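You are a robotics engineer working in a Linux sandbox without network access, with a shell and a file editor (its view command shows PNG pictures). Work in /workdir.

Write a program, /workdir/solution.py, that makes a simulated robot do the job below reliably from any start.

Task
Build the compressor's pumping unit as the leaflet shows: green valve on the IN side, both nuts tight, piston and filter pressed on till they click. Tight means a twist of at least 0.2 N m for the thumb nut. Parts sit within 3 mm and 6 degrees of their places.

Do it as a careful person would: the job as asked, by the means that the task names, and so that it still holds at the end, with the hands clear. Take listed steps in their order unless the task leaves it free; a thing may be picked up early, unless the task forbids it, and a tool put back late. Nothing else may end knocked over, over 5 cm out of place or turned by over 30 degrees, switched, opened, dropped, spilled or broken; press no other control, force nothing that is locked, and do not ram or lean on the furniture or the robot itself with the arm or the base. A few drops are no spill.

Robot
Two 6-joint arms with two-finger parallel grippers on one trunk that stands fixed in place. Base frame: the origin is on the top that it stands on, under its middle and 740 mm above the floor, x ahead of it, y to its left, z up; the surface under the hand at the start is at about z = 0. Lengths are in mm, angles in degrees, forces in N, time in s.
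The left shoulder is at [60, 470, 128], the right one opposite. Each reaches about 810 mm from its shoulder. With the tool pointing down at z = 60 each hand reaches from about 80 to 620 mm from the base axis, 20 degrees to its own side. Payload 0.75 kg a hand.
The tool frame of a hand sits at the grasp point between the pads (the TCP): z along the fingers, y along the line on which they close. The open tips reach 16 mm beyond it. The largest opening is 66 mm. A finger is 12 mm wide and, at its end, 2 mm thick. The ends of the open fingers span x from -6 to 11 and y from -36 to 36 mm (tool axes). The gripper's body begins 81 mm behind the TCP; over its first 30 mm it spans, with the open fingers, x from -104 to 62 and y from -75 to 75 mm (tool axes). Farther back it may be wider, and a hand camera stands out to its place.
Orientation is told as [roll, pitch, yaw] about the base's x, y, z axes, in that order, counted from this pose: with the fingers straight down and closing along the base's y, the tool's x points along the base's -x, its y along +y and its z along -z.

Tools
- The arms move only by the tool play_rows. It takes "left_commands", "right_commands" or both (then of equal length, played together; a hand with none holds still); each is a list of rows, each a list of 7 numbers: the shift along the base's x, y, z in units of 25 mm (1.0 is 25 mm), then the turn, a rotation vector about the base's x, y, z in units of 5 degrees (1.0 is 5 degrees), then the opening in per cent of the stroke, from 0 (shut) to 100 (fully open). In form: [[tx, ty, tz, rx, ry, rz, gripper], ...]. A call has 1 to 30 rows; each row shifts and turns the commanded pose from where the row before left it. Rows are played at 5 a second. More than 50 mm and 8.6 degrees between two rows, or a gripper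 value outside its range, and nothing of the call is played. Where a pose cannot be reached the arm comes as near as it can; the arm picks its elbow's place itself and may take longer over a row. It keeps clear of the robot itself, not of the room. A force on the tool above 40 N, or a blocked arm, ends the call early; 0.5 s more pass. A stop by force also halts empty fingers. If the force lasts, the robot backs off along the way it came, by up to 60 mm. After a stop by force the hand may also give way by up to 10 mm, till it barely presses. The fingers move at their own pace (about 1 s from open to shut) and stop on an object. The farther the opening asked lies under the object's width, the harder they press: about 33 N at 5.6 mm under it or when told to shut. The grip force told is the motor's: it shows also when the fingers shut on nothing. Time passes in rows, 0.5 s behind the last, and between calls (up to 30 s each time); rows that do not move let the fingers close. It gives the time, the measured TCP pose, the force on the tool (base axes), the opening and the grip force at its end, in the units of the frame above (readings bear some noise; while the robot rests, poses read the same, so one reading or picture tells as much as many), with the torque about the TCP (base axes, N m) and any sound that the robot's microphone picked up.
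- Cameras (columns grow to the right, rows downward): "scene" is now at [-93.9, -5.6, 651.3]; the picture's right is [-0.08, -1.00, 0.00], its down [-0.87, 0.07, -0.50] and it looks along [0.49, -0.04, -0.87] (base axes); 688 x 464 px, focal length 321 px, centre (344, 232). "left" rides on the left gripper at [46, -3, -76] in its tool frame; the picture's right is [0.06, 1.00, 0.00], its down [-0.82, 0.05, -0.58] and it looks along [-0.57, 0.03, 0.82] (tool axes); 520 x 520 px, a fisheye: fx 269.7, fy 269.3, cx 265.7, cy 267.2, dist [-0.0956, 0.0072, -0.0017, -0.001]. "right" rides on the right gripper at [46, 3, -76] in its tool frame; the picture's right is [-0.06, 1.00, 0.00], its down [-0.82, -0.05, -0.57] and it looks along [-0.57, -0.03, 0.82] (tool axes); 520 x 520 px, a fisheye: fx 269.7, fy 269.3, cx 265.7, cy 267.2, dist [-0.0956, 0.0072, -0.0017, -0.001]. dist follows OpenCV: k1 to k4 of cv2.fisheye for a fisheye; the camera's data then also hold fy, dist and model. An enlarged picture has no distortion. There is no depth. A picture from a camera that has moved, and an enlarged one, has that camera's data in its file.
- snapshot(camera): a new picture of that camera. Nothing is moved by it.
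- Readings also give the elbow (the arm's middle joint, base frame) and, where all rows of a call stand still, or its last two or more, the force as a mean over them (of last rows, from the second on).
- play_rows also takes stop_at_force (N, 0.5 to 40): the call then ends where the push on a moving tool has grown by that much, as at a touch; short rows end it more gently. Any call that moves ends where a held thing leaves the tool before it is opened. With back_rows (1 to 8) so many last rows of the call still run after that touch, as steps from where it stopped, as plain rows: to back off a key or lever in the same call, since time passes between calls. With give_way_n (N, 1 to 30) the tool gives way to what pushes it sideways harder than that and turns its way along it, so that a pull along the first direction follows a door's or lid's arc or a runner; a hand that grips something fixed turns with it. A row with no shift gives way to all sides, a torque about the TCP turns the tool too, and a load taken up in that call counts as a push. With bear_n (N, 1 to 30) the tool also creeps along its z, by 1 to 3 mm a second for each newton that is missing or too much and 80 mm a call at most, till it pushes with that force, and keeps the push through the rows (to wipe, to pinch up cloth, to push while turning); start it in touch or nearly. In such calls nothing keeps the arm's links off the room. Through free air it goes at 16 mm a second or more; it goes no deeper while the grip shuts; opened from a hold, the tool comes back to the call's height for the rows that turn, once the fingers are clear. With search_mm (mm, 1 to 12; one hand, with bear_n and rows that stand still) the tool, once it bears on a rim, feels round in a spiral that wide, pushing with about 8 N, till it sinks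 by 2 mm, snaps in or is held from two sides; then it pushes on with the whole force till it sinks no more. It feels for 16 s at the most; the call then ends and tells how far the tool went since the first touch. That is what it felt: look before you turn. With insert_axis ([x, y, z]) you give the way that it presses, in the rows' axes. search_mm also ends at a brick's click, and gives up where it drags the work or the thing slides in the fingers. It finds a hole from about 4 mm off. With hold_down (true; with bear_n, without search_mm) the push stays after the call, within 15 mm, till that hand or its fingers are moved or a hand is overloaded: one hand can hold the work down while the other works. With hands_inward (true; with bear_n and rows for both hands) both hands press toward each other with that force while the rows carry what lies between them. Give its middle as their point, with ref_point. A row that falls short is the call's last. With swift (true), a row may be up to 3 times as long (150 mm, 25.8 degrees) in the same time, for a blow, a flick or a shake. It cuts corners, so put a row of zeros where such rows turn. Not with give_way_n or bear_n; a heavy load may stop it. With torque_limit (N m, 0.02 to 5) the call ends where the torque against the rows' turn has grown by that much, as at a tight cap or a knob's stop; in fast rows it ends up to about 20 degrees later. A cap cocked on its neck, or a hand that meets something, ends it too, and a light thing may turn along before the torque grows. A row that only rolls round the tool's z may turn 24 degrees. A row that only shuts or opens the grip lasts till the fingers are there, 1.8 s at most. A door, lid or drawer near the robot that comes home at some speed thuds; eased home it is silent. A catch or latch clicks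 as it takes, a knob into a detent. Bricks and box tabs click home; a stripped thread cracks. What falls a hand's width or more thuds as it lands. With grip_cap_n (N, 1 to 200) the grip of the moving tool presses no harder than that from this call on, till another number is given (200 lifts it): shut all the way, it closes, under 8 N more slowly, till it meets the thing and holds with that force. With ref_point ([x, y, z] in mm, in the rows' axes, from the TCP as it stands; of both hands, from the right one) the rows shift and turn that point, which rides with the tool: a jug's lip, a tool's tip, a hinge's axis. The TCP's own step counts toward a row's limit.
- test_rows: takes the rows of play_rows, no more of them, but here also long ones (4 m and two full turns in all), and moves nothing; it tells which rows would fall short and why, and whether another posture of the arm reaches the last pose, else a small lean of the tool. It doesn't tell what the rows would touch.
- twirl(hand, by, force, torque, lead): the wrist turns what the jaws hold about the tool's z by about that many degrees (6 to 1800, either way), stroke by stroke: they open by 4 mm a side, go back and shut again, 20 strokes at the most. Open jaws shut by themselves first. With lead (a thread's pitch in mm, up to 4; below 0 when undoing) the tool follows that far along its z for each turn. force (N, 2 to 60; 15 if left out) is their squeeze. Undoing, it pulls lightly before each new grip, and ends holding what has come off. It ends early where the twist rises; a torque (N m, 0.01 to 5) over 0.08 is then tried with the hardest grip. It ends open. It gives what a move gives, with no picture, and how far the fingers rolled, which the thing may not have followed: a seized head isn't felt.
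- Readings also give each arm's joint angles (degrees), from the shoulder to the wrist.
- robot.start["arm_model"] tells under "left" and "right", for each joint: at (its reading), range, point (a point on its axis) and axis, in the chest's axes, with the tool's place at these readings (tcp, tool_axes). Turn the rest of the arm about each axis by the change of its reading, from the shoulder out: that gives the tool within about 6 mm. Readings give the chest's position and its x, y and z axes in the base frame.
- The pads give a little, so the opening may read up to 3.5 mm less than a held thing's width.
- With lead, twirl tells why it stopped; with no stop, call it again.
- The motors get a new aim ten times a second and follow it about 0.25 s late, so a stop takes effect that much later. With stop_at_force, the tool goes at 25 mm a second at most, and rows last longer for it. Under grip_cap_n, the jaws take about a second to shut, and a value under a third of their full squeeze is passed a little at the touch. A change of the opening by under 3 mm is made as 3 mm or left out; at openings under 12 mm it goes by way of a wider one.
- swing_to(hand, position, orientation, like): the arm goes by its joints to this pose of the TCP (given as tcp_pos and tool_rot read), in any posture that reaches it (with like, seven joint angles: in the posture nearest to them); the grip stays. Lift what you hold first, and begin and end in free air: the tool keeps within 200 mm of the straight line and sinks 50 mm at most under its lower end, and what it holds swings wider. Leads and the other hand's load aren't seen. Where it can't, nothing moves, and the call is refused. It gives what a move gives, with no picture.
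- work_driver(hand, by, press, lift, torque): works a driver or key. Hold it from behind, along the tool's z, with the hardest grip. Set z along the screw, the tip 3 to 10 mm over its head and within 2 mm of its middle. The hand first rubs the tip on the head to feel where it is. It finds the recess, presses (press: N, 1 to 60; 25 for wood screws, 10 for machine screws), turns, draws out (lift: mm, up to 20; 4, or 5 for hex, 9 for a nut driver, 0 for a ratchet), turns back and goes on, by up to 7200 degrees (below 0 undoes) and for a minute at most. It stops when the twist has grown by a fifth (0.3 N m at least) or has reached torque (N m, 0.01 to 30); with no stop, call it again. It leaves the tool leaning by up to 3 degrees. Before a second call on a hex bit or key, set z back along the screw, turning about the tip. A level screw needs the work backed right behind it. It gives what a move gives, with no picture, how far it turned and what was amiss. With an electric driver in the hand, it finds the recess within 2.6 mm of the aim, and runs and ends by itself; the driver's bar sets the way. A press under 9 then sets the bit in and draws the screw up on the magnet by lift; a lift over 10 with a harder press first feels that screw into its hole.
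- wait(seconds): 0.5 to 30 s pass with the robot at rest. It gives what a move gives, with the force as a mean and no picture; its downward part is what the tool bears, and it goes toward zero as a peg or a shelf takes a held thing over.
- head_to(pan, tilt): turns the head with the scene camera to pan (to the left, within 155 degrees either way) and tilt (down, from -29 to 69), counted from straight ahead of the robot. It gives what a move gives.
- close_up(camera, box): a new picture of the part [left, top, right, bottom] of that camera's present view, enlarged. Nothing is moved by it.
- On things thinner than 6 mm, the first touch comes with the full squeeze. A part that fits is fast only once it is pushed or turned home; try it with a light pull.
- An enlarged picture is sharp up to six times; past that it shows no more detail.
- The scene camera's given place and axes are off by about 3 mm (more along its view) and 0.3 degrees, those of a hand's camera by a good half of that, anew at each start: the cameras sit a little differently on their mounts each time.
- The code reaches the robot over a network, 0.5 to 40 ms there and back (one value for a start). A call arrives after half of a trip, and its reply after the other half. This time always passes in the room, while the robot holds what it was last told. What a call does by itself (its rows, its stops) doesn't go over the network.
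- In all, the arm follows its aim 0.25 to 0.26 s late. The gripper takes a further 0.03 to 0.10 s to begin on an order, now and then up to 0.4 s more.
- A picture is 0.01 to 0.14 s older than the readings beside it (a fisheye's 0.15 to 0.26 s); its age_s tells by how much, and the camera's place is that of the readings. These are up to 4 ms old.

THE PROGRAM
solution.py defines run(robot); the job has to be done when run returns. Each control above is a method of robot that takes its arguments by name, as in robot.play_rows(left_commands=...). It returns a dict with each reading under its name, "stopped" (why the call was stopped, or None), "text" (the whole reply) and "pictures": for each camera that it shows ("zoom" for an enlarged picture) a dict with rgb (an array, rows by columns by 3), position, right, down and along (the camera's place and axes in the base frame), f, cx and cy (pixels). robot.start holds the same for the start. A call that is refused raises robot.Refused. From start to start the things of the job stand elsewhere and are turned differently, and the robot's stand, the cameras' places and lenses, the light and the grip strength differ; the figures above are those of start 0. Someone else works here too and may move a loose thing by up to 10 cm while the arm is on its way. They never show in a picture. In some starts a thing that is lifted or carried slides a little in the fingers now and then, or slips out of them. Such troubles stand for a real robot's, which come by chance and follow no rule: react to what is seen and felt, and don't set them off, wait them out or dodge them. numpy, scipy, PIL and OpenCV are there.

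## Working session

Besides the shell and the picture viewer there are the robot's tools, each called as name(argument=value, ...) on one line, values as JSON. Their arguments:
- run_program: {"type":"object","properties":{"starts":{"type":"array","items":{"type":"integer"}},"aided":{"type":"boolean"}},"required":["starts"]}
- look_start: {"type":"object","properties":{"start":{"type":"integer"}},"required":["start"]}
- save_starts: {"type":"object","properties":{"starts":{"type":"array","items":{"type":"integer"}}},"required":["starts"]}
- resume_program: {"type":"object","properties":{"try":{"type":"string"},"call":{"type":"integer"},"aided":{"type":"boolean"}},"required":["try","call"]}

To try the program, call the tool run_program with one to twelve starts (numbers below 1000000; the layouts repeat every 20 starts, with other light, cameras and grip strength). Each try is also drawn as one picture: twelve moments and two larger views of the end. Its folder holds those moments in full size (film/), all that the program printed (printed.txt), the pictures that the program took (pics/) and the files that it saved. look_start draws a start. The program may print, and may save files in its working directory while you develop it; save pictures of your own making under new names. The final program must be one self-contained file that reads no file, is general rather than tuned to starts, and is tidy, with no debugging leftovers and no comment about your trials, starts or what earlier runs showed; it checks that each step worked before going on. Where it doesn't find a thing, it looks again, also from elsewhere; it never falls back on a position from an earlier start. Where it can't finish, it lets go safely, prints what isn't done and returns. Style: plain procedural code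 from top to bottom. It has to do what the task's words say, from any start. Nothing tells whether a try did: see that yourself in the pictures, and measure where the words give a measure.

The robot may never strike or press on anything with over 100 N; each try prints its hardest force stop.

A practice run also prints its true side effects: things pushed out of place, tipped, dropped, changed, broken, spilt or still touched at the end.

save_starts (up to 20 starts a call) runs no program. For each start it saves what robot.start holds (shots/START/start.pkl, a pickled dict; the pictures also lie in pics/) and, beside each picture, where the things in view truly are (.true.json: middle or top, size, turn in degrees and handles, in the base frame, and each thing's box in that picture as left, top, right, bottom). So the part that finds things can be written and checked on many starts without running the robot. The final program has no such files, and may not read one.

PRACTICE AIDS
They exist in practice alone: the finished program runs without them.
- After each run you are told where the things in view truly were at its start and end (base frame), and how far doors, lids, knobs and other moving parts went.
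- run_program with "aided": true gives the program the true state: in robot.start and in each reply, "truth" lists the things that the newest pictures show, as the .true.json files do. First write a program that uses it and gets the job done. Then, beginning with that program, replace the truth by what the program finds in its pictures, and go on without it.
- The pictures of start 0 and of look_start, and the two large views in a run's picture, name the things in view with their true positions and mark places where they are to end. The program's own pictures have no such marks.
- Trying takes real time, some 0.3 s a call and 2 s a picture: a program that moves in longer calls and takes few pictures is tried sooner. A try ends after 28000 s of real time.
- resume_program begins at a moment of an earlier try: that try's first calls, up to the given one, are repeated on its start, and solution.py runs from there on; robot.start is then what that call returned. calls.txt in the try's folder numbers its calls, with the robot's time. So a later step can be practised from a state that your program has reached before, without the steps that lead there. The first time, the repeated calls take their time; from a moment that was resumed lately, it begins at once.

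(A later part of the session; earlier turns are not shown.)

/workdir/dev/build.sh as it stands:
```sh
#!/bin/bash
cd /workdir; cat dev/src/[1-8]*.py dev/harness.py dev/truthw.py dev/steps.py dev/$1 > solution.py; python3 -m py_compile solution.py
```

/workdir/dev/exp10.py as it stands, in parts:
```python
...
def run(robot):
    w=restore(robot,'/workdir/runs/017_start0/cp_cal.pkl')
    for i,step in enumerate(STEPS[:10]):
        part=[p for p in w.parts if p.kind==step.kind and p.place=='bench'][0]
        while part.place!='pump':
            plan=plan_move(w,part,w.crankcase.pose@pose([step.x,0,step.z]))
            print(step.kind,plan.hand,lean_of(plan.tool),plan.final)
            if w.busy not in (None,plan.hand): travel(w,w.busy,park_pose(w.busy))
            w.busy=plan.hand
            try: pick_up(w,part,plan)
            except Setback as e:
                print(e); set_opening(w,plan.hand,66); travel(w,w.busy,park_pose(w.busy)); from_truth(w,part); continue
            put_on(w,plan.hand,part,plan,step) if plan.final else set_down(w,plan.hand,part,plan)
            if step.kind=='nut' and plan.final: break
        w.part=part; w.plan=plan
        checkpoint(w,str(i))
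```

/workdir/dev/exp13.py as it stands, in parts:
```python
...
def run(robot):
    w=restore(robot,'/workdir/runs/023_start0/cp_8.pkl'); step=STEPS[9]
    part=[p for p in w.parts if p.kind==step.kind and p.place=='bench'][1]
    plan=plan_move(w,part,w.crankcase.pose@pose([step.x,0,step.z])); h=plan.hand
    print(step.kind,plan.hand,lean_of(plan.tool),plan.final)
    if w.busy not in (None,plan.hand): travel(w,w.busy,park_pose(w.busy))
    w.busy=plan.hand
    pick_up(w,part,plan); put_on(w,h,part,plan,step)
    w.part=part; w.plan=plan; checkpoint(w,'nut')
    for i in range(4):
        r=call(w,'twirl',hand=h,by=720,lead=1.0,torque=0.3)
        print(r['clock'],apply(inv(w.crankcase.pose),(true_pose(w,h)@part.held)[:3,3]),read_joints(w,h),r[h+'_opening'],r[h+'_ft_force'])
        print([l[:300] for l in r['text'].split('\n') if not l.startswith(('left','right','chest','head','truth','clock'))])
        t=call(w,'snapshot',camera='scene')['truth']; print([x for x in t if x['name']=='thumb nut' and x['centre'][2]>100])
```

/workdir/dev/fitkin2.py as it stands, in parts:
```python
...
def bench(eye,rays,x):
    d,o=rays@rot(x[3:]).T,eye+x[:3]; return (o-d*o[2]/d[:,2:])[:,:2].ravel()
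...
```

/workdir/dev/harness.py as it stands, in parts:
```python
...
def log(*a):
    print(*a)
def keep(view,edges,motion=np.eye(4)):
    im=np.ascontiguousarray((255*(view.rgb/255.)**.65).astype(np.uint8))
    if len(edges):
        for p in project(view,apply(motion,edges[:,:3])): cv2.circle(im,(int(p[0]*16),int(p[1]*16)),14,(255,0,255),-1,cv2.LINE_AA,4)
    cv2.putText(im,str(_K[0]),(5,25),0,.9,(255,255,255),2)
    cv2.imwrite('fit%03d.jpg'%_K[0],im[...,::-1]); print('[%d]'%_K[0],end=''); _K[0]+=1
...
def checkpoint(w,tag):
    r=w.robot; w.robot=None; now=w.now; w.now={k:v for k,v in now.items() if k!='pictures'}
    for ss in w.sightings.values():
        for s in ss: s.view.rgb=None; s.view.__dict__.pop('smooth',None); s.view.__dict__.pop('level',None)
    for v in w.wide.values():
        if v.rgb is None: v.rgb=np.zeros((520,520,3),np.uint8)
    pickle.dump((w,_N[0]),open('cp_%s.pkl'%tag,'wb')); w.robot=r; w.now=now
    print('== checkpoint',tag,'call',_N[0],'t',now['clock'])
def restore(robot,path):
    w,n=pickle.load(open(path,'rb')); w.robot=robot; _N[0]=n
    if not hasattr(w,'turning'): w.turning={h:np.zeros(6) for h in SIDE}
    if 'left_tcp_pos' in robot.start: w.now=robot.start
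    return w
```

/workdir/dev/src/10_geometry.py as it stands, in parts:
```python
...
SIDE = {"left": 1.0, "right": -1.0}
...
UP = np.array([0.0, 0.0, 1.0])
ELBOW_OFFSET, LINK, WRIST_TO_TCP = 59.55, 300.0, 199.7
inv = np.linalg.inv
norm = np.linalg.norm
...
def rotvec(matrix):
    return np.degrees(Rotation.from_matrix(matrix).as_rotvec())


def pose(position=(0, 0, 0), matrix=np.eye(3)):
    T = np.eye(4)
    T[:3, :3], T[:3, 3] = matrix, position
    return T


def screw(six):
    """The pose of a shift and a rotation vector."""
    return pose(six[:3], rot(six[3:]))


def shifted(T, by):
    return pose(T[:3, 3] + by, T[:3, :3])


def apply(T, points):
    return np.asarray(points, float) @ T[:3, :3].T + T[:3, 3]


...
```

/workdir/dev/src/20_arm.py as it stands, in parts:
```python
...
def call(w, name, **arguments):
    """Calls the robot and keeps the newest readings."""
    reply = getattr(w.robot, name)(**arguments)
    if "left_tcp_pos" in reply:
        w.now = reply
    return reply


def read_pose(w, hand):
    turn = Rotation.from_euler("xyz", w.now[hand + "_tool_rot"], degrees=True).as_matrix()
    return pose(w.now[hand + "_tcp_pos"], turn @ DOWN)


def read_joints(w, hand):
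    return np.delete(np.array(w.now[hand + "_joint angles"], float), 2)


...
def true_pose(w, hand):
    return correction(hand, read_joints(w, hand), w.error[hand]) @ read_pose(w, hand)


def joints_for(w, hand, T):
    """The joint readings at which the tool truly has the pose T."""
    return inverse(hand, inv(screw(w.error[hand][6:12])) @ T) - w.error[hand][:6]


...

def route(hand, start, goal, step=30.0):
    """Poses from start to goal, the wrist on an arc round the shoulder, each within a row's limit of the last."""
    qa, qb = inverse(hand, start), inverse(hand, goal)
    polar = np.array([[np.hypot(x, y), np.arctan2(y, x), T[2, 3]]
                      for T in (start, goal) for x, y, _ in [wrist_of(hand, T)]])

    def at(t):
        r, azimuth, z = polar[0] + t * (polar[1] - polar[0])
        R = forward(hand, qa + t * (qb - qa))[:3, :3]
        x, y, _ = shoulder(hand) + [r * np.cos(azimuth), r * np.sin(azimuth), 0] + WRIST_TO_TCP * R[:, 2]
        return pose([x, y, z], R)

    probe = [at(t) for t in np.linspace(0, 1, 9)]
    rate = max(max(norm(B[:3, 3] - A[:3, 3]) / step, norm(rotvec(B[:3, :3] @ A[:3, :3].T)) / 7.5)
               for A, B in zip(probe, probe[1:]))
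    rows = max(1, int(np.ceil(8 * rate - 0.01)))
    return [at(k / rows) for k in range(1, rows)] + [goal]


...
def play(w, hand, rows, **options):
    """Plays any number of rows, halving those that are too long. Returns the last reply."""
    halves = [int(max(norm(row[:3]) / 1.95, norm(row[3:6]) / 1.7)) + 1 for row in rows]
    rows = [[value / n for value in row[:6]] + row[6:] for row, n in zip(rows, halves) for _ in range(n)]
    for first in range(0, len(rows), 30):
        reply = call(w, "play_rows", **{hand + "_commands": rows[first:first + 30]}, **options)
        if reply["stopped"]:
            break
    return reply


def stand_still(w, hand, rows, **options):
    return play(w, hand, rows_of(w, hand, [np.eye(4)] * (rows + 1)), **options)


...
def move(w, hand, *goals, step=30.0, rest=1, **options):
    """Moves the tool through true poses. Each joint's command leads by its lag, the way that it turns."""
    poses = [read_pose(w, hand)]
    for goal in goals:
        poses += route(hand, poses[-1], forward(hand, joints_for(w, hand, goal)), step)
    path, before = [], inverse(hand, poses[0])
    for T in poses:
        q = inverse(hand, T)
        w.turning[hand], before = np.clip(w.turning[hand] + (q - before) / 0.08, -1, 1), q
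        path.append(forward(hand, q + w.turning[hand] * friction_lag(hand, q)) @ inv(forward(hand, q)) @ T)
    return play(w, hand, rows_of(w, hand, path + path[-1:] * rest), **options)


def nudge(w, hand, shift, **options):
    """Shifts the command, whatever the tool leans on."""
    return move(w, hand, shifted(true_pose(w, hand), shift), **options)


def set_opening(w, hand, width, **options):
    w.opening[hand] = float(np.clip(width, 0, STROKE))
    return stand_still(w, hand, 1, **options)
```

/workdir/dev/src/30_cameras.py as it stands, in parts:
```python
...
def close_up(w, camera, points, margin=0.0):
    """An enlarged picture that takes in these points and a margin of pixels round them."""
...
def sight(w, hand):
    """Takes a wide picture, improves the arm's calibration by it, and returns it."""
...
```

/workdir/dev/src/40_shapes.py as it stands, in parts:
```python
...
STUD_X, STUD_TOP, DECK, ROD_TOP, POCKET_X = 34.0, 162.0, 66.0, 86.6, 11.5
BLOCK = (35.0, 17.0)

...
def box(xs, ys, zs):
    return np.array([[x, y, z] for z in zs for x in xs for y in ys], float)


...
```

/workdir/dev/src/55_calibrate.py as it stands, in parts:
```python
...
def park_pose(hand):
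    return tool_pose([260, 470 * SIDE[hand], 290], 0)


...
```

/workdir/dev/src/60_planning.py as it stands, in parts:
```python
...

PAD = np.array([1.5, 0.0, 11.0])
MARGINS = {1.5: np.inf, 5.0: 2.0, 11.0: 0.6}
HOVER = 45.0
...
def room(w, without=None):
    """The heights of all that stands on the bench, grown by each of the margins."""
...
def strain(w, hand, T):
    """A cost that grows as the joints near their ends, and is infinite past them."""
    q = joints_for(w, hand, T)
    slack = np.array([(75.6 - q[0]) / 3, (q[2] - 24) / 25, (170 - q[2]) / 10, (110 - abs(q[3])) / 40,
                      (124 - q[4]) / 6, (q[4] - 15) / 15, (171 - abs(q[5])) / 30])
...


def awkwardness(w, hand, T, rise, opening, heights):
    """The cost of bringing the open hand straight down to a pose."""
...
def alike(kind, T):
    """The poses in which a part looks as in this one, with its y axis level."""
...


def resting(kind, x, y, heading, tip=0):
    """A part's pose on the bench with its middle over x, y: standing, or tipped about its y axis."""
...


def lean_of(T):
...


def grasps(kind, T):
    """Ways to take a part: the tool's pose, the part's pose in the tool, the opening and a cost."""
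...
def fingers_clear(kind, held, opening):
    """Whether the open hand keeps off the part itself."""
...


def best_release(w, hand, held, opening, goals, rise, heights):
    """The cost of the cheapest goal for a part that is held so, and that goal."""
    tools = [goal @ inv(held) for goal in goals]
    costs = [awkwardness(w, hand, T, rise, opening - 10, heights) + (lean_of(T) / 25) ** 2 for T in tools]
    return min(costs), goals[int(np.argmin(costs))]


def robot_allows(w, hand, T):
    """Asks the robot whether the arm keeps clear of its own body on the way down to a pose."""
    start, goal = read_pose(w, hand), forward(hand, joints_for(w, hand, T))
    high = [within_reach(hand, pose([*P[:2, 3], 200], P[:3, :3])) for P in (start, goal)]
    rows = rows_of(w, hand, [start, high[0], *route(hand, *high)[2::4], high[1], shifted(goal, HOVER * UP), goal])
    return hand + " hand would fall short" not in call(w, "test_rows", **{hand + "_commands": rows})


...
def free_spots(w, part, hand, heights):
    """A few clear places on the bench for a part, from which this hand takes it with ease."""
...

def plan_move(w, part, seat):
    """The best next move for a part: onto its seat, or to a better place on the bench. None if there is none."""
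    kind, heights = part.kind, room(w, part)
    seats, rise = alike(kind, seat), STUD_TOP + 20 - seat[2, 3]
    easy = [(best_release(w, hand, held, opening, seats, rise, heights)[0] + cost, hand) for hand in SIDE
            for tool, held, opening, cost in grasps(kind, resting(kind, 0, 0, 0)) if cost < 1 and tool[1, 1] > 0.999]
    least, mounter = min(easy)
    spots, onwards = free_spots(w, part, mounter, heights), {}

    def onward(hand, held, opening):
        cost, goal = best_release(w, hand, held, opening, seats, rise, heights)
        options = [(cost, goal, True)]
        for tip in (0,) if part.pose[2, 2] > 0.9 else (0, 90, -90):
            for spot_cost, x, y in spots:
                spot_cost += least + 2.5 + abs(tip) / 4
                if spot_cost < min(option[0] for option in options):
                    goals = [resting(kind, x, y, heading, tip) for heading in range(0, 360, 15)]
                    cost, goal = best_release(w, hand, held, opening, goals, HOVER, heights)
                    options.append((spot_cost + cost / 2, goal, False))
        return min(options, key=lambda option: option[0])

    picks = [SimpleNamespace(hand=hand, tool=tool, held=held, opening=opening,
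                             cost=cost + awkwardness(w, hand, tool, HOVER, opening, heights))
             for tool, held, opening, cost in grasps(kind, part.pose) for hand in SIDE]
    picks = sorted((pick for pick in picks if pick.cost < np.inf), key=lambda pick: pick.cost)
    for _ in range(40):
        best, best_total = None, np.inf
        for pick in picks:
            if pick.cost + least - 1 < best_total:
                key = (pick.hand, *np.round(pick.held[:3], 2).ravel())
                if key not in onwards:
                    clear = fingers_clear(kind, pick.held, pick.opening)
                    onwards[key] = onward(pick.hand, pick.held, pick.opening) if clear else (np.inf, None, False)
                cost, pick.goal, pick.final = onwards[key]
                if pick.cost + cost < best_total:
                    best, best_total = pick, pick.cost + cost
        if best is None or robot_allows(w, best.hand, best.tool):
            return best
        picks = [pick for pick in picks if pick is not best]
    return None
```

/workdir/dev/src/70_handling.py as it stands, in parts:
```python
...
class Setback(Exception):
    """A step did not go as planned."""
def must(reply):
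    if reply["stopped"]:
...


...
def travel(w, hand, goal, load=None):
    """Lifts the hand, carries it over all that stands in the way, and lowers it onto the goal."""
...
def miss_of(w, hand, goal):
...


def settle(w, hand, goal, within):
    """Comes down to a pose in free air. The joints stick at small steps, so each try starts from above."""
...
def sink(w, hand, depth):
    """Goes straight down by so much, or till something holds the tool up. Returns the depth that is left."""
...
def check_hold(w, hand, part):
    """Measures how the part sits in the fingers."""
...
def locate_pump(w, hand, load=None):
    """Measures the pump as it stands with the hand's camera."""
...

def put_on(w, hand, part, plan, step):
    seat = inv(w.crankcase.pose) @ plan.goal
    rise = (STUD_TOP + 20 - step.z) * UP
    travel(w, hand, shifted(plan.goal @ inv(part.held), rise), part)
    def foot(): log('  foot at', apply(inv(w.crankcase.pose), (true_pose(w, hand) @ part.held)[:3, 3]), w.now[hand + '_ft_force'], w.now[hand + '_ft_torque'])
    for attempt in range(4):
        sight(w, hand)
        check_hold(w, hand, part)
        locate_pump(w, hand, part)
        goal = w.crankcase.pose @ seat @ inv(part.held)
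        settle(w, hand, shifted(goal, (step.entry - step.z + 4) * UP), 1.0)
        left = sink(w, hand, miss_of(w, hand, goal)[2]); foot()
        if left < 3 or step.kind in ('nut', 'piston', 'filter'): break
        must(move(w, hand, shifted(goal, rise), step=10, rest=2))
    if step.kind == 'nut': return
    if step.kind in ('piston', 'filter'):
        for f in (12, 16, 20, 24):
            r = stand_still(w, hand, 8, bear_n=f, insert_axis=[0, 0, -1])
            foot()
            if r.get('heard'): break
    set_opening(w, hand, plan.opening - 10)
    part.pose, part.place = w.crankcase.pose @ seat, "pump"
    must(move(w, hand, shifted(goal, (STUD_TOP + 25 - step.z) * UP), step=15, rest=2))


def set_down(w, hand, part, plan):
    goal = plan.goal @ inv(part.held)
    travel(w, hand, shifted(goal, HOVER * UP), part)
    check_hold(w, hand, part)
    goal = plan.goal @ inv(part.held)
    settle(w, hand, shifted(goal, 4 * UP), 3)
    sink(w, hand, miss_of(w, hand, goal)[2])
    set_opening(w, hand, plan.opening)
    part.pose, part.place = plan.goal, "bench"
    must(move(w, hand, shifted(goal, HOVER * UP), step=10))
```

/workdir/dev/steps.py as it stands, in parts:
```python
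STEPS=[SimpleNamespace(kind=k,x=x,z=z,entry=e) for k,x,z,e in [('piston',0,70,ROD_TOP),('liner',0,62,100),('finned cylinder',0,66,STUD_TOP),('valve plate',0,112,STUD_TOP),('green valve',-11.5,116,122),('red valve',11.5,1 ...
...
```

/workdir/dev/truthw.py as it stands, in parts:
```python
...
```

resume_program(try="023_start0", call=270, aided=true)

```text
start 0: the program ran to its end; ended at 565 s after 38 calls; force stops 0; side effects: pump nut1 is still touched; picture: runs/024_start0/film.png
truly, at the start (base frame, mm): cylinder liner middle [447.0, 167.0, 25.0], turned 58.0 degrees; finned cylinder middle [386.0, 326.0, 23.0], turned 18.0 degrees; valve plate middle [451.0, -27.0, 5.0], turned -94.0 degrees; inlet valve middle [116.0, -75.0, 10.0], turned 42.0 degrees; outlet valve middle [219.0, -205.0, 10.0], turned -43.0 degrees; cylinder head middle [205.0, -332.0, 18.0], turned -13.0 degrees; black spacer middle [298.0, -91.0, 4.0], turned -96.0 degrees; black spacer middle [463.0, -229.0, 4.0], turned -155.0 degrees; piston middle [268.0, 235.0, 14.0], turned 77.0 degrees; thumb nut middle [272.0, -201.0, 7.0], turned 159.0 degrees; thumb nut middle [211.0, -28.0, 7.0], turned -103.0 degrees; intake filter middle [203.0, -82.0, 15.0], turned -14.0 degrees; pump crankcase middle [330.0, 30.0, 81.0], turned -90.0 degrees; leaflet middle [626.0, 60.0, 133.0], turned -97.0 degrees
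truly, at the end (base frame, mm): finned cylinder middle [320.0, 31.0, 89.0], turned -90.0 degrees; valve plate middle [320.0, 31.0, 117.0], turned -89.0 degrees; cylinder head middle [321.0, 30.0, 140.0], turned 90.0 degrees; black spacer middle [321.0, 65.0, 150.0], turned -75.0 degrees; black spacer middle [321.0, -3.0, 150.0], turned -119.0 degrees; thumb nut middle [272.0, -201.0, 7.0], turned 159.0 degrees; thumb nut middle [320.0, 65.0, 165.0], turned -126.0 degrees; intake filter middle [203.0, -82.0, 15.0], turned -14.0 degrees; pump crankcase middle [330.0, 31.0, 81.0], turned -90.0 degrees; leaflet middle [626.0, 60.0, 133.0], turned -97.0 degrees
nut left -0.0 True
[0]  locate nut [-0.1 -1.3  0.7] 0.95
  settle [1.2 1.9 8.8] [-0.6 -1.3 -1. ]
  gripped 24.8 33.0 [-0.6 -1.2 -1.9]
[1]  hold [-0.3 -0.5  0.3] [0.1 0.2 0. ] 0.97 24.8
[2]  hold [-0.  -0.1 -0.1] [ 0.2 -0.1 -0. ] 0.99 24.8
[3]  pump [0.2 0.2 0.1] [-0. -0.  0.] 0.95 87
  settle [0.7 1.3 8.1] [-1.2 -0.1  1.3] [2.2 1.8 0.3] [-0.9 -1.1  2.4] [ 0.2  0.5 -1.4]
  sink 9>4.1 5>0.0 left 6.5 [5.4, -7.0, 10.3]
  foot at [-34.2  -0.  160.5] [5.4, -7.0, 10.3] [0.23, 0.17, -0.06]
== checkpoint nut call 300 t 386.8
  >> 301 twirl fingers rolled:364.0; strokes:9
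453.4 [-37.2  -1.1 160.4] [  56.6   24.    66.     1.8   90.1 -149.5] 39.2 [1.0, -3.4, 1.5]
['fingers rolled: 364.0', 'strokes: 9']
[{'name': 'thumb nut', 'centre': [320.0, 65.0, 165.0], 'size': [26.0, 26.0, 13.0], 'yaw': 128.0, 'tilt': 0, 'foot_top_z': [159.0, 172.0]}]
  >> 303 twirl fingers rolled:255.0; strokes:5
515.1 [-36.1   0.4 156.9] [  56.5   24.5   65.9    1.7   89.9 -173.3] 59.4 [0.2, 1.1, -0.7]
['fingers rolled: 255.0', 'strokes: 5']
[{'name': 'thumb nut', 'centre': [320.0, 65.0, 165.0], 'size': [26.0, 26.0, 13.0], 'yaw': -125.0, 'tilt': 0, 'foot_top_z': [158.0, 171.0]}]
  >> 305 twirl the arm has no room for the strokes; fingers rolled:3.0; strokes:3
540.8 [-37.1  -0.2 157.4] [  56.9   24.6   65.6    0.9   90.5 -175.2] 25.4 [1.9, -2.8, 1.4]
['fingers rolled: 3.0', 'strokes: 3', 'stopped: the arm has no room for the strokes']
[{'name': 'thumb nut', 'centre': [320.0, 65.0, 165.0], 'size': [26.0, 26.0, 13.0], 'yaw': -126.0, 'tilt': 0, 'foot_top_z': [158.0, 171.0]}]
  >> 307 twirl the arm has no room for the strokes; fingers rolled:3.0; strokes:3
564.6 [-36.9  -0.1 158.2] [  57.1   24.7   65.4    0.6   90.6 -175.3] 25.6 [1.1, -2.3, 2.6]
['fingers rolled: 3.0', 'strokes: 3', 'stopped: the arm has no room for the strokes']
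[{'name': 'thumb nut', 'centre': [320.0, 65.0, 165.0], 'size': [26.0, 26.0, 13.0], 'yaw': -126.0, 'tilt': 0, 'foot_top_z': [158.0, 171.0]}]
```

```bash
cd /workdir/dev; python3 - <<'EOF'
s=open('src/20_arm.py').read()
s=s.replace('''def route(hand, start, goal, step=30.0):
    """Poses from start to goal, the wrist on an arc round the shoulder, each within a row's limit of the last."""''','''def route(hand, start, goal, step=30.0, turn=7.5):
    """Poses from start to goal, the wrist on an arc round the shoulder, each within a step and a turn of the last."""''').replace("A[:3, :3].T)) / 7.5)","A[:3, :3].T)) / turn)")
s=s.replace('''    halves = [int(max(norm(row[:3]) / 1.95, norm(row[3:6]) / 1.7)) + 1 for row in rows]''','''    longest = 3 if options.get("swift") else 1
    halves = [int(max(norm(row[:3]) / 1.95, norm(row[3:6]) / 1.7) / longest) + 1 for row in rows]''')
s=s.replace("joints_for(w, hand, goal)), step)","joints_for(w, hand, goal)), step,\n                       25.0 if options.get(\"swift\") else 7.5)")
open('src/20_arm.py','w').write(s)
EOF
cat > exp14.py <<'EOF'
def turned(T,axis,angle): return pose(axis)@screw([0,0,0,0,0,angle])@pose(-axis)@T
def run(robot):
    w=restore(robot,'/workdir/runs/024_start0/cp_nut.pkl'); step=STEPS[9]; part,plan=w.part,w.plan; h=plan.hand
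    axis=apply(w.crankcase.pose,[step.x,0,0]); pitch=1.0
    grip=true_pose(w,h); print(read_joints(w,h))
    ok=lambda a: strain(w,h,turned(grip,axis,a))<np.inf and abs(joints_for(w,h,turned(grip,axis,a))[5]-joints_for(w,h,turned(grip,axis,a*0.9))[5])<60
    lo=0; hi=0
    while ok(lo-10) and lo>-300: lo-=10
    while ok(hi+10) and hi-lo<300: hi+=10
    print(lo,hi); at=0; total=0
    def show(tag,r): print(tag,r['clock'],total,apply(inv(w.crankcase.pose),(true_pose(w,h)@part.held)[:3,3]),read_joints(w,h)[5],r[h+'_opening'],r[h+'_grip_force'],r[h+'_ft_force'],r[h+'_ft_torque'])
    for i in range(12):
        T=true_pose(w,h); n=int((at-lo)/20)
        r=move(w,h,*[shifted(turned(T,axis,a),a/360*pitch*UP) for a in np.linspace(0,lo-at,n+1)[1:]],swift=True,torque_limit=0.3)
        total+=at-lo; show('turn',r)
        if r['stopped']: break
        set_opening(w,h,36)
        z=max(154,160.5-total/360*pitch)-160.5
        r=move(w,h,*[shifted(turned(grip,axis,a),z*UP) for a in np.linspace(lo,hi,int((hi-lo)/22)+1)[1:]],swift=True); at=hi
        show('  back',r)
        set_opening(w,h,18)
        if i%3==0:
            t=call(w,'snapshot',camera='scene')['truth']; print([(x['foot_top_z'],x['yaw']) for x in t if x['name']=='thumb nut' and x['centre'][2]>100])
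    checkpoint(w,'tight')
    for lim in (0.3,0.3,0.3):
        T=true_pose(w,h); r=move(w,h,*[turned(T,axis,-a) for a in range(2,22,2)],torque_limit=lim); show('slow',r)
        t=call(w,'snapshot',camera='scene')['truth']; print([(x['name'][:5],x['foot_top_z'],x['yaw']) for x in t if x['centre'][2]>80])
EOF
./build.sh exp14.py
```

```text
(no output)
```

resume_program(try="024_start0", call=300, aided=true)

```text
start 0: the program ran to its end; ended at 465 s after 38 calls; force stops 0; side effects: pump nut1 is still touched; picture: runs/025_start0/film.png
truly, at the start (base frame, mm): cylinder liner middle [447.0, 167.0, 25.0], turned 58.0 degrees; finned cylinder middle [386.0, 326.0, 23.0], turned 18.0 degrees; valve plate middle [451.0, -27.0, 5.0], turned -94.0 degrees; inlet valve middle [116.0, -75.0, 10.0], turned 42.0 degrees; outlet valve middle [219.0, -205.0, 10.0], turned -43.0 degrees; cylinder head middle [205.0, -332.0, 18.0], turned -13.0 degrees; black spacer middle [298.0, -91.0, 4.0], turned -96.0 degrees; black spacer middle [463.0, -229.0, 4.0], turned -155.0 degrees; piston middle [268.0, 235.0, 14.0], turned 77.0 degrees; thumb nut middle [272.0, -201.0, 7.0], turned 159.0 degrees; thumb nut middle [211.0, -28.0, 7.0], turned -103.0 degrees; intake filter middle [203.0, -82.0, 15.0], turned -14.0 degrees; pump crankcase middle [330.0, 30.0, 81.0], turned -90.0 degrees; leaflet middle [626.0, 60.0, 133.0], turned -97.0 degrees
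truly, at the end (base frame, mm): finned cylinder middle [314.0, 39.0, 89.0], turned -87.0 degrees; valve plate middle [314.0, 39.0, 117.0], turned -86.0 degrees; cylinder head middle [313.0, 38.0, 140.0], turned 94.0 degrees; black spacer middle [312.0, 73.0, 150.0], turned -71.0 degrees; black spacer middle [317.0, 5.0, 150.0], turned -116.0 degrees; thumb nut middle [272.0, -201.0, 7.0], turned 159.0 degrees; thumb nut middle [312.0, 72.0, 160.0], turned 111.0 degrees; intake filter middle [203.0, -82.0, 15.0], turned -14.0 degrees; pump crankcase middle [324.0, 39.0, 81.0], turned -87.0 degrees; leaflet middle [626.0, 60.0, 133.0], turned -97.0 degrees
-2.9, 3.9, -0.6] [0.04, -0.35, 0.03]
  back 403.4 460 [-31.6  -0.6 158.9] 137.3 35.8 0.1 [2.4, -3.7, 3.2] [0.19, 0.05, 0.0]
turn 408.6 760 [-32.6   3.4 158.2] -162.8 24.5 32.5 [-1.6, 1.7, -0.6] [-0.08, -0.36, 0.05]
  back 412.8 760 [-33.1  -1.1 157.8] 137.1 36.4 0.0 [-0.9, 0.3, -0.1] [-0.02, -0.07, -0.02]
turn 418.1 1060 [-34.    1.7 157.5] -162.6 24.8 31.8 [-1.8, 3.9, -0.8] [-0.1, -0.34, 0.06]
  back 422.4 1060 [-33.5  -1.2 157. ] 137.4 35.8 0.0 [-1.2, 1.1, -0.3] [0.19, 0.06, -0.03]
[([157.0, 170.0], 163.0)]
turn 427.5 1360 [-34.2   1.3 156.7] -162.3 24.8 32.1 [0.4, 1.4, 1.3] [0.18, -0.11, 0.04]
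  back 431.7 1360 [-32.4   0.  155.7] 137.0 35.8 0.1 [0.5, -0.9, 0.6] [0.18, 0.06, 0.01]
turn 436.9 1660 [-33.6   2.2 155.5] -162.5 24.8 32.0 [-2.3, 2.0, 0.7] [-0.15, -0.16, 0.04]
  back 441.2 1660 [-33.3  -0.9 156.2] 136.9 35.8 0.0 [-1.6, 1.3, 0.8] [0.11, 0.0, 0.03]
turn 446.3 1960 [-34.5   1.3 155.7] -162.8 24.8 31.9 [-5.6, 6.8, 0.6] [0.08, -0.33, 0.03]
  back 450.6 1960 [-33.6  -1.2 154.4] 137.4 35.8 0.0 [-2.4, 2.7, 0.2] [0.12, -0.01, -0.03]
[([155.0, 168.0], -12.0)]
  >> 332 play_rows stopped in row 14 (left hand): the torque grew by the amount asked; the commanded pose is 
turn 455.4 2260 [-36.    4.2 153.8] -119.2 24.1 31.0 [-1.9, 4.4, 0.2] [-0.25, -0.03, -0.21]
== checkpoint tight call 332 t 455.4
slow 459.8 2260 [-34.6   7.1 153.7] -136.9 22.7 25.9 [6.5, -8.0, 2.6] [0.13, 0.07, 0.13]
[('finne', [66.0, 112.0], -90.0), ('valve', [112.0, 122.0], -89.0), ('cylin', [122.0, 158.0], 91.0), ('black', [146.0, 154.0], -74.0), ('black', [146.0, 154.0], -120.0), ('thumb', [154.0, 167.0], 108.0), ('pump ', [0.0, 162.0], -90.0), ('leafl', [0.0, 265.0], -97.0)]
slow 463.0 2260 [-33.1   6.8 154.4] -157.1 19.1 5.6 [0.9, 0.4, 0.2] [-0.02, -0.13, 0.06]
[('finne', [66.0, 112.0], -88.0), ('valve', [112.0, 122.0], -88.0), ('cylin', [122.0, 158.0], 92.0), ('black', [146.0, 154.0], -73.0), ('black', [146.0, 154.0], -118.0), ('thumb', [154.0, 167.0], 109.0), ('pump ', [0.0, 162.0], -88.0), ('leafl', [0.0, 265.0], -97.0)]
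  >> 337 play_rows stopped in row 5 (left hand): the held thing left the tool; the commanded pose is now the 
slow 464.9 2260 [-31.8   2.7 154.6] -166.5 18.5 0.4 [-0.3, 0.5, -1.4] [-0.06, -0.12, 0.0]
[('finne', [66.0, 112.0], -87.0), ('valve', [112.0, 122.0], -86.0), ('cylin', [122.0, 158.0], 94.0), ('black', [146.0, 154.0], -71.0), ('black', [146.0, 154.0], -116.0), ('thumb', [154.0, 167.0], 111.0), ('pump ', [0.0, 162.0], -87.0), ('leafl', [0.0, 265.0], -97.0)]
```

```bash
cd /workdir/dev; cat > exp15.py <<'EOF'
def turned(T,axis,angle): return pose(axis)@screw([0,0,0,0,0,angle])@pose(-axis)@T
def run(robot):
    w=restore(robot,'/workdir/runs/025_start0/cp_tight.pkl'); step=STEPS[9]; part,plan=w.part,w.plan; h=plan.hand
    axis=apply(w.crankcase.pose,[step.x,0,0]); w.opening[h]=0
    np.set_printoptions(precision=2)
    call(w,'snapshot',camera='scene')
    def show(tag,r): print(tag,(inv(true_pose(w,h))@np.r_[axis[:2],160,1])[:3].round(1),read_joints(w,h)[5],r[h+'_opening'],r[h+'_grip_force'],r[h+'_ft_force'],r[h+'_ft_torque'][2],[x['yaw'] for x in r['truth'] if x['centre'][2]>80 and x['name'][:2] in('th','pu')])
    show('',stand_still(w,h,2))
    T=true_pose(w,h); r=move(w,h,*[turned(T,axis,-a) for a in range(20,221,20)],swift=True); show('fast',r)
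    keep(close_up(w,h,apply(true_pose(w,h),box((-20,20),(-25,25),(0,20)))),[])
    for i in range(18):
        r=play(w,h,[[0,0,0,*map(float,true_pose(w,h)[:3,2]*0+read_pose(w,h)[:3,2]*2.5/5),0]]*1+[[0]*7]); show(i,r)
    keep(close_up(w,h,apply(true_pose(w,h),box((-20,20),(-25,25),(0,20)))),[])
EOF
./build.sh exp15.py
```

```text
(no output)
```

resume_program(try="025_start0", call=331, aided=true)

```text
start 0: the program ran to its end; ended at 472 s after 23 calls; force stops 0; side effects: pump nut1 is still touched; picture: runs/026_start0/film.png
truly, at the start (base frame, mm): cylinder liner middle [447.0, 167.0, 25.0], turned 58.0 degrees; finned cylinder middle [386.0, 326.0, 23.0], turned 18.0 degrees; valve plate middle [451.0, -27.0, 5.0], turned -94.0 degrees; inlet valve middle [116.0, -75.0, 10.0], turned 42.0 degrees; outlet valve middle [219.0, -205.0, 10.0], turned -43.0 degrees; cylinder head middle [205.0, -332.0, 18.0], turned -13.0 degrees; black spacer middle [298.0, -91.0, 4.0], turned -96.0 degrees; black spacer middle [463.0, -229.0, 4.0], turned -155.0 degrees; piston middle [268.0, 235.0, 14.0], turned 77.0 degrees; thumb nut middle [272.0, -201.0, 7.0], turned 159.0 degrees; thumb nut middle [211.0, -28.0, 7.0], turned -103.0 degrees; intake filter middle [203.0, -82.0, 15.0], turned -14.0 degrees; pump crankcase middle [330.0, 30.0, 81.0], turned -90.0 degrees; leaflet middle [626.0, 60.0, 133.0], turned -97.0 degrees
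truly, at the end (base frame, mm): finned cylinder middle [320.0, 31.0, 89.0], turned -90.0 degrees; valve plate middle [320.0, 31.0, 117.0], turned -90.0 degrees; cylinder head middle [319.0, 30.0, 140.0], turned 90.0 degrees; black spacer middle [320.0, -3.0, 150.0], turned -120.0 degrees; thumb nut middle [272.0, -201.0, 7.0], turned 159.0 degrees; thumb nut middle [320.0, 65.0, 160.0], turned 110.0 degrees; intake filter middle [203.0, -82.0, 15.0], turned -14.0 degrees; pump crankcase middle [330.0, 31.0, 81.0], turned -90.0 degrees; leaflet middle [626.0, 60.0, 133.0], turned -97.0 degrees
 [-0.3 -0.1 10.1] 137.6 24.8 32.3 [-3.3, 5.4, 0.0] -0.01 [-12.0, -90.0]
fast [-1.6  0.3 10.1] -80.7 24.8 32.7 [0.3, 0.2, -0.9] 0.17 [129.0, -90.0]
[0]0 [-1.6  0.4 10. ] -82.8 24.8 32.2 [0.7, -1.1, -0.7] 0.17 [127.0, -90.0]
1 [-1.5  0.4 10.1] -85.6 24.8 32.5 [-4.2, 6.4, -5.4] 0.2 [124.0, -90.0]
2 [-1.6  0.4 10.1] -87.9 24.8 32.7 [1.1, -2.5, -0.1] 0.23 [122.0, -90.0]
3 [-1.6  0.5 10.1] -90.4 24.8 32.1 [-2.7, 4.0, -3.3] 0.25 [120.0, -90.0]
4 [-1.5  0.6 10. ] -92.6 24.8 32.6 [-2.3, 3.8, -2.8] 0.28 [118.0, -90.0]
5 [-1.5  0.5 10.1] -95.1 24.7 32.1 [-2.5, 3.7, -2.8] 0.29 [115.0, -90.0]
6 [-1.7  0.6 10.1] -97.8 24.7 32.3 [3.5, -5.1, 0.0] 0.29 [115.0, -90.0]
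7 [-1.9  0.9 10.2] -100.3 24.7 32.2 [-2.8, 4.6, -2.6] 0.25 [115.0, -90.0]
8 [-1.5  0.9 10.2] -103.0 24.8 32.7 [1.7, -2.2, 0.9] 0.26 [114.0, -90.0]
9 [-1.3  0.9 10.2] -105.2 24.8 32.6 [0.5, 0.2, -1.1] 0.28 [114.0, -90.0]
10 [-1.6  1.  10.2] -107.5 24.8 32.7 [0.1, -0.1, 0.1] 0.32 [114.0, -90.0]
11 [-1.8  1.  10.3] -109.8 24.8 32.6 [-1.2, 0.8, -2.6] 0.34 [113.0, -90.0]
12 [-2.1  1.1 10.3] -112.6 24.8 32.7 [-1.0, 1.8, -3.3] 0.35 [112.0, -90.0]
13 [-2.3  1.2 10.1] -115.1 24.8 32.7 [0.0, 0.4, -1.5] 0.31 [111.0, -90.0]
14 [-3.1  1.3 10.1] -118.3 24.7 32.1 [-1.7, 1.5, -3.3] 0.21 [111.0, -90.0]
15 [-3.4  1.2 10.1] -120.4 24.7 32.0 [5.0, -7.7, 0.9] 0.25 [111.0, -90.0]
16 [-3.8  1.1 10. ] -122.8 24.5 32.1 [6.4, -7.5, -0.8] 0.3 [110.0, -90.0]
17 [-4.2  1.1 10. ] -125.4 24.5 31.8 [2.7, -5.9, 0.5] 0.34 [110.0, -90.0]
[1]
```

```bash
cd /workdir/dev
python3 - <<'EOF'
s=open('src/60_planning.py').read()
s=s.replace("PAD = np.array([1.5, 0.0, 11.0])","PAD = np.array([2.5, 0.0, 11.0])")
a=s.index('def best_release'); b=s.index('def robot_allows')
s=s[:a]+'''def best_release(w, hand, held, opening, goals, rise, heights, screwed=False):
    """The cheapest goal for a part that is held so: cost, goal, and how far the hand can turn clockwise from it."""
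    tools = [goal @ inv(held) for goal in goals]
    costs = np.array([awkwardness(w, hand, T, rise, opening - 8, heights) + (lean_of(T) / 25) ** 2 for T in tools])
    sweeps = np.zeros(len(goals))
    if screwed:
        means = np.cumsum([np.roll(costs, k) for k in range(21)], axis=0)[4:].T / np.arange(5, 22)
        totals = means + 240 / np.arange(60, 301, 15)
        costs, sweeps = totals.min(1), 60 + 15 * totals.argmin(1)
    best = int(np.argmin(costs))
    return costs[best], goals[best], sweeps[best]


'''+s[b:]
a=s.index('def plan_move')
s=s[:a]+'''def plan_move(w, part, seat):
    """The best next move for a part: onto its seat, or to a better place on the bench. None if there is none."""
    kind, heights = part.kind, room(w, part)
    seats, rise, screwed = alike(kind, seat), STUD_TOP + 20 - seat[2, 3], kind == "nut"
    easy = [(best_release(w, hand, held, opening, seats, rise, heights, screwed)[0] + cost, hand) for hand in SIDE
            for tool, held, opening, cost in grasps(kind, resting(kind, 0, 0, 0)) if tool[1, 1] > 0.999]
    least, mounter = min(easy)
    spots, onwards = free_spots(w, part, mounter, heights), {}

    def onward(hand, held, opening):
        options = [(*best_release(w, hand, held, opening, seats, rise, heights, screwed), True)]
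        for tip in (0,) if part.pose[2, 2] > 0.9 else (0, 90, -90):
            for spot_cost, x, y in spots:
                spot_cost += least + 2.5 + abs(tip) / 4
                if spot_cost < min(option[0] for option in options):
                    goals = [resting(kind, x, y, heading, tip) for heading in range(0, 360, 15)]
                    cost, goal, _ = best_release(w, hand, held, opening, goals, HOVER, heights)
                    options.append((spot_cost + cost / 2, goal, 0, False))
        return min(options, key=lambda option: option[0])

    picks = [SimpleNamespace(hand=hand, tool=tool, held=held, opening=opening,
                             cost=cost + awkwardness(w, hand, tool, HOVER, opening, heights))
             for tool, held, opening, cost in grasps(kind, part.pose) for hand in SIDE]
    picks = sorted((pick for pick in picks if pick.cost < np.inf), key=lambda pick: pick.cost)
    for _ in range(40):
        best, best_total = None, np.inf
        for pick in picks:
            if pick.cost + least - 1 < best_total:
                key = (pick.hand, *np.round(pick.held[:3], 2).ravel())
                if key not in onwards:
                    clear = fingers_clear(kind, pick.held, pick.opening)
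                    onwards[key] = onward(pick.hand, pick.held, pick.opening) if clear else (np.inf, None, 0, False)
                cost, pick.goal, pick.sweep, pick.final = onwards[key]
                if pick.cost + cost < best_total:
                    best, best_total = pick, pick.cost + cost
        if best is None or robot_allows(w, best.hand, best.tool):
            return best
        picks = [pick for pick in picks if pick is not best]
    return None


'''
open('src/60_planning.py','w').write(s)
s=open('src/70_handling.py').read()
a=s.index('def put_on'); b=s.index('def set_down')
s=s[:a]+'''def foot_of(w, hand, part):
    """Where the held part's foot is in the pump's frame."""
    return (inv(w.crankcase.pose) @ true_pose(w, hand) @ part.held)[:3, 3]


def press_home(w, hand, part):
    """Presses harder and harder till the part clicks."""
    for force in (13, 17, 20, 23):
        reply = stand_still(w, hand, 7, bear_n=force, insert_axis=[0, 0, -1])
        log('  press', force, foot_of(w, hand, part), w.now[hand + '_ft_force'])  #D
        if reply.get("heard"):
            return True
    return False


def swing(w, hand, T, axis, first, last, **options):
    """Takes the tool round an upright axis, from one angle past the pose T to another, sinking as the thread does."""
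    radius = norm((T[:3, 3] - WRIST_TO_TCP * T[:3, 2] - axis)[:2])
    count = int(np.ceil(abs(last - first) / min(22.0, 570 / radius)))
    goals = [pose(axis) @ screw([0, 0, PITCH * angle / 360, 0, 0, angle]) @ pose(-axis) @ T
             for angle in np.linspace(first, last, count + 1)[1:]]
    return move(w, hand, *goals, swift=True, **options)


def twist_of(w, hand):
    """The torque against a clockwise turn, less the wrist's own friction."""
    along = true_pose(w, hand)[:3, 2]
    return (np.dot(w.now[hand + "_ft_torque"], along) + 0.045) / along[2]


def screw_down(w, hand, part, plan, seat):
    """Turns a nut that stands on its stud, stroke by stroke, till it is tight."""
    axis, turned, firm = seat[:3, 3], 0.0, 0
    while turned < 3400:
        start = true_pose(w, hand)
        if firm:
            twists = []
            while len(twists) < 6 and max(twists, default=0) < 0.29:
                must(swing(w, hand, true_pose(w, hand), axis, 0, -5))
                twists.append(twist_of(w, hand))
            log('  firm', np.array(twists) * 10, w.now[hand + '_opening'])  #D
            if max(twists) > (0.26 if firm < 3 else 0.2):
                return True
            firm = firm + 1 if max(twists) > 0.1 else 0
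        else:
            reply = swing(w, hand, start, axis, 0, -plan.sweep, torque_limit=0.15)
            firm = int(bool(reply["stopped"]) or twist_of(w, hand) > 0.12)
        angle = (-rotvec(true_pose(w, hand)[:3, :3] @ start[:3, :3].T)[2] + 20) % 360 - 20
        turned += angle + 150 * (firm > 3)
        log('  stroke', round(angle), round(turned), round(twist_of(w, hand), 2), (inv(true_pose(w, hand)) @ np.r_[axis[:2], 160, 1])[:3], w.now[hand + '_opening'], w.now[hand + '_ft_force'])  #D
        must(set_opening(w, hand, 37))
        grip = shifted(seat, (max(NUT_TRAVEL - PITCH * turned / 360, 0) - 2) * UP) @ inv(plan.held)
        must(swing(w, hand, grip, axis, -max(angle, 5), 0))
        set_opening(w, hand, 17)
        if w.now[hand + "_opening"] < 22:
            raise Setback("the nut has come off its stud")
    return False


def put_on(w, hand, part, plan, step):
    seat = inv(w.crankcase.pose) @ plan.goal
    rise = (STUD_TOP + 20 - step.z) * UP
    travel(w, hand, shifted(plan.goal @ inv(part.held), rise), part)
    for attempt in range(4):
        sight(w, hand)
        check_hold(w, hand, part)
        locate_pump(w, hand, part)
        goal = w.crankcase.pose @ seat @ inv(part.held)
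        settle(w, hand, shifted(goal, (step.entry - step.z + 4) * UP), 1.0)
        left = sink(w, hand, miss_of(w, hand, goal)[2])
        log('  foot at', foot_of(w, hand, part))  #D
        if left < 3 or step.kind in ('nut', 'piston', 'filter'): break
        must(move(w, hand, shifted(goal, rise), step=10, rest=2))
    if step.kind == 'nut': log(screw_down(w, hand, part, plan, w.crankcase.pose @ seat))
    if step.kind in ('piston', 'filter'): log(press_home(w, hand, part))
    set_opening(w, hand, plan.opening - 8)
    part.pose, part.place = w.crankcase.pose @ seat, "pump"
    must(nudge(w, hand, (STUD_TOP + 25 - step.z) * UP, step=15, rest=2))


'''+s[b:]
open('src/70_handling.py','w').write(s)
s=open('src/40_shapes.py').read()
s=s.replace("BLOCK = (35.0, 17.0)","BLOCK, PITCH, NUT_TRAVEL = (35.0, 17.0), 1.0, 6.5")
open('src/40_shapes.py','w').write(s)
s=open('exp10.py').read()
s=s[s.index('def run'):].replace("'/workdir/runs/017_start0/cp_cal.pkl'","'/workdir/runs/023_start0/cp_8.pkl'").replace("for i,step in enumerate(STEPS[:10]):","for i,step in list(enumerate(STEPS))[9:]:").replace("            if step.kind=='nut' and plan.final: break\n","").replace("plan.final)","plan.final,plan.sweep,lean_of(plan.goal@inv(plan.held)))")
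open('exp16.py','w').write(s+"    travel(w,w.busy,park_pose(w.busy))\n")
EOF
./build.sh exp16.py
```

```text
(no output)
```

resume_program(try="023_start0", call=270, aided=true)

```text
start 0: the program ran to its end; ended at 790 s after 242 calls; force stops 0; side effects: none; picture: runs/027_start0/film.png
truly, at the start (base frame, mm): cylinder liner middle [447.0, 167.0, 25.0], turned 58.0 degrees; finned cylinder middle [386.0, 326.0, 23.0], turned 18.0 degrees; valve plate middle [451.0, -27.0, 5.0], turned -94.0 degrees; inlet valve middle [116.0, -75.0, 10.0], turned 42.0 degrees; outlet valve middle [219.0, -205.0, 10.0], turned -43.0 degrees; cylinder head middle [205.0, -332.0, 18.0], turned -13.0 degrees; black spacer middle [298.0, -91.0, 4.0], turned -96.0 degrees; black spacer middle [463.0, -229.0, 4.0], turned -155.0 degrees; piston middle [268.0, 235.0, 14.0], turned 77.0 degrees; thumb nut middle [272.0, -201.0, 7.0], turned 159.0 degrees; thumb nut middle [211.0, -28.0, 7.0], turned -103.0 degrees; intake filter middle [203.0, -82.0, 15.0], turned -14.0 degrees; pump crankcase middle [330.0, 30.0, 81.0], turned -90.0 degrees; leaflet middle [626.0, 60.0, 133.0], turned -97.0 degrees
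truly, at the end (base frame, mm): finned cylinder middle [319.0, 31.0, 89.0], turned -90.0 degrees; valve plate middle [319.0, 31.0, 117.0], turned -89.0 degrees; cylinder head middle [318.0, 30.0, 140.0], turned 91.0 degrees; black spacer middle [318.0, 65.0, 150.0], turned -74.0 degrees; black spacer middle [319.0, -3.0, 150.0], turned -121.0 degrees; thumb nut middle [319.0, 65.0, 160.0], turned 156.0 degrees; thumb nut middle [319.0, -3.0, 160.0], turned -67.0 degrees; intake filter middle [318.0, 30.0, 169.0], turned -72.0 degrees; pressure gauge middle [290.0, 673.0, 43.0], turned -90.0 degrees; regulator bonnet middle [405.0, 670.0, 32.0], turned -90.0 degrees; wooden stand middle [290.0, 725.0, 11.0], turned -90.0 degrees; blue coupler middle [290.0, 777.0, 34.0], turned -90.0 degrees; valve plunger middle [380.0, 800.0, 25.0], turned -90.0 degrees
.6 12.8] 25.0 [-9.1, -11.3, -1.9]
  firm [1.7 1.6 1.5 1.6 1.  1. ] 24.8
  stroke 29 2125 0.1 [ 4.1 -0.6 14.5] 24.8 [6.8, 10.7, 1.1]
  firm [1.5 2.9] 24.7
True
== checkpoint 9 call 402 t 621.9
nut right 5.0 True 180 5.000000000025248
[4]  locate nut [-0.4 -1.8  0.4] 1.0
  settle [-1.  -1.1  8.6] [ 0.4 -1.2 -1.4]
  gripped 24.7 33.3 [ 3.9 -2.6 -2.1]
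[5]  hold [ 1.  -3.8 -0.1] [-0.5  0.1 -0. ] 0.95 24.7
[6]  hold [-0.1  0.   0.1] [0.3 0.  0. ] 0.97 24.7
[7]  pump [-0.7  0.7 -0.1] [0.  0.  0.2] 0.91 93
  settle [ 0.5 -0.3  8.7] [-0.8 -0.5  0.2]
  sink 9>5.8 5>-0.0 5>-0.0 left 6.5 [7.6, 11.3, 10.7]
  foot at [ 35.4  -0.4 160.5]
  stroke 180 180 -0.05 [ 3.1  0.5 15.6] 24.8 [-8.0, -15.3, 6.5]
  stroke 180 360 0.02 [ 6.1 -0.1 15.6] 24.7 [2.0, 2.5, 4.0]
  stroke 180 541 -0.01 [ 3.3  0.2 13.2] 24.7 [-4.7, -9.0, 0.6]
  stroke 180 721 0.0 [ 4.4  0.3 13.7] 24.8 [-2.8, -8.1, 0.1]
  stroke 180 901 -0.07 [ 2.8  0.3 14.2] 24.8 [-7.6, -14.8, -0.4]
  stroke 180 1081 -0.03 [ 5.3  0.5 13.4] 24.7 [-5.8, -14.2, -0.2]
  stroke 181 1262 -0.06 [ 3.4  0.5 12.3] 24.7 [-7.6, -14.4, 0.4]
  stroke 180 1443 -0.0 [ 2.9  0.5 12.5] 24.8 [-8.0, -16.3, -0.5]
  stroke 181 1623 -0.05 [ 4.7  1.  11.8] 24.7 [-8.4, -17.9, -1.3]
  stroke 180 1804 0.05 [ 2.4  1.1 12. ] 24.8 [-6.8, -14.8, 0.0]
  stroke 180 1984 -0.03 [4.5 0.8 9.8] 24.8 [-9.7, -18.7, -0.1]
  stroke 180 2164 0.02 [ 3.2  1.1 10.9] 24.8 [-3.1, -9.2, 2.9]
  >> 473 play_rows stopped in row 3 (right hand): the torque grew by the amount asked; the commanded pose is 
  stroke 31 2196 -0.21 [ 1.7 -0.1 10.3] 25.0 [-8.4, -10.4, -8.1]
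  firm [2.7 2.2 2.7 3.2] 24.8
True
== checkpoint 10 call 482 t 742.3
filter right 14.999999999999998 True 0.0 -75.00000000000124
[8]  locate filter [-0.3 -1.4  0.8] 0.86
  settle [ 1.  -1.7 10.4] [-1.2  0.5 -1.4]
  gripped 28.1 33.2 [-1.4  0.7 -1.6]
[9]  hold [0.1 1.  0.5] [-1.3  0.5 -0. ] 0.92 28.1
[10]  hold [0.1 0.1 0.1] [-0.7  0.2 -0. ] 0.94 28.1
[11]  pump [-0.5 -0.6 -0.1] [-0.   0.   0.1] 0.89 56
  settle [-0.2 -0.1  9.6] [ 0.4 -0.1 -0.4]
  sink 9>5.7 5>0.3 5>0.2 left 9.4 [-2.6, -7.6, 11.0]
  foot at [ -0.6   0.4 155.6]
  press 13 [ -1.1   0.  153.4] [-3.5, -8.3, 14.3]
  press 17 [ -1.2   0.  153.5] [-3.6, -9.9, 17.4]
  press 20 [ -1.5   0.2 153.6] [-4.1, -11.1, 21.8]
  press 23 [ -1.7   0.1 153.8] [-5.5, -15.2, 25.2]
False
  >> 508 play_rows right hand out of reach, approached as f:row 1 (row 1: the arm can't take that pose from this posture; short by 0.0 mm and 4.0 degrees)
== checkpoint 11 call 509 t 782.8
```

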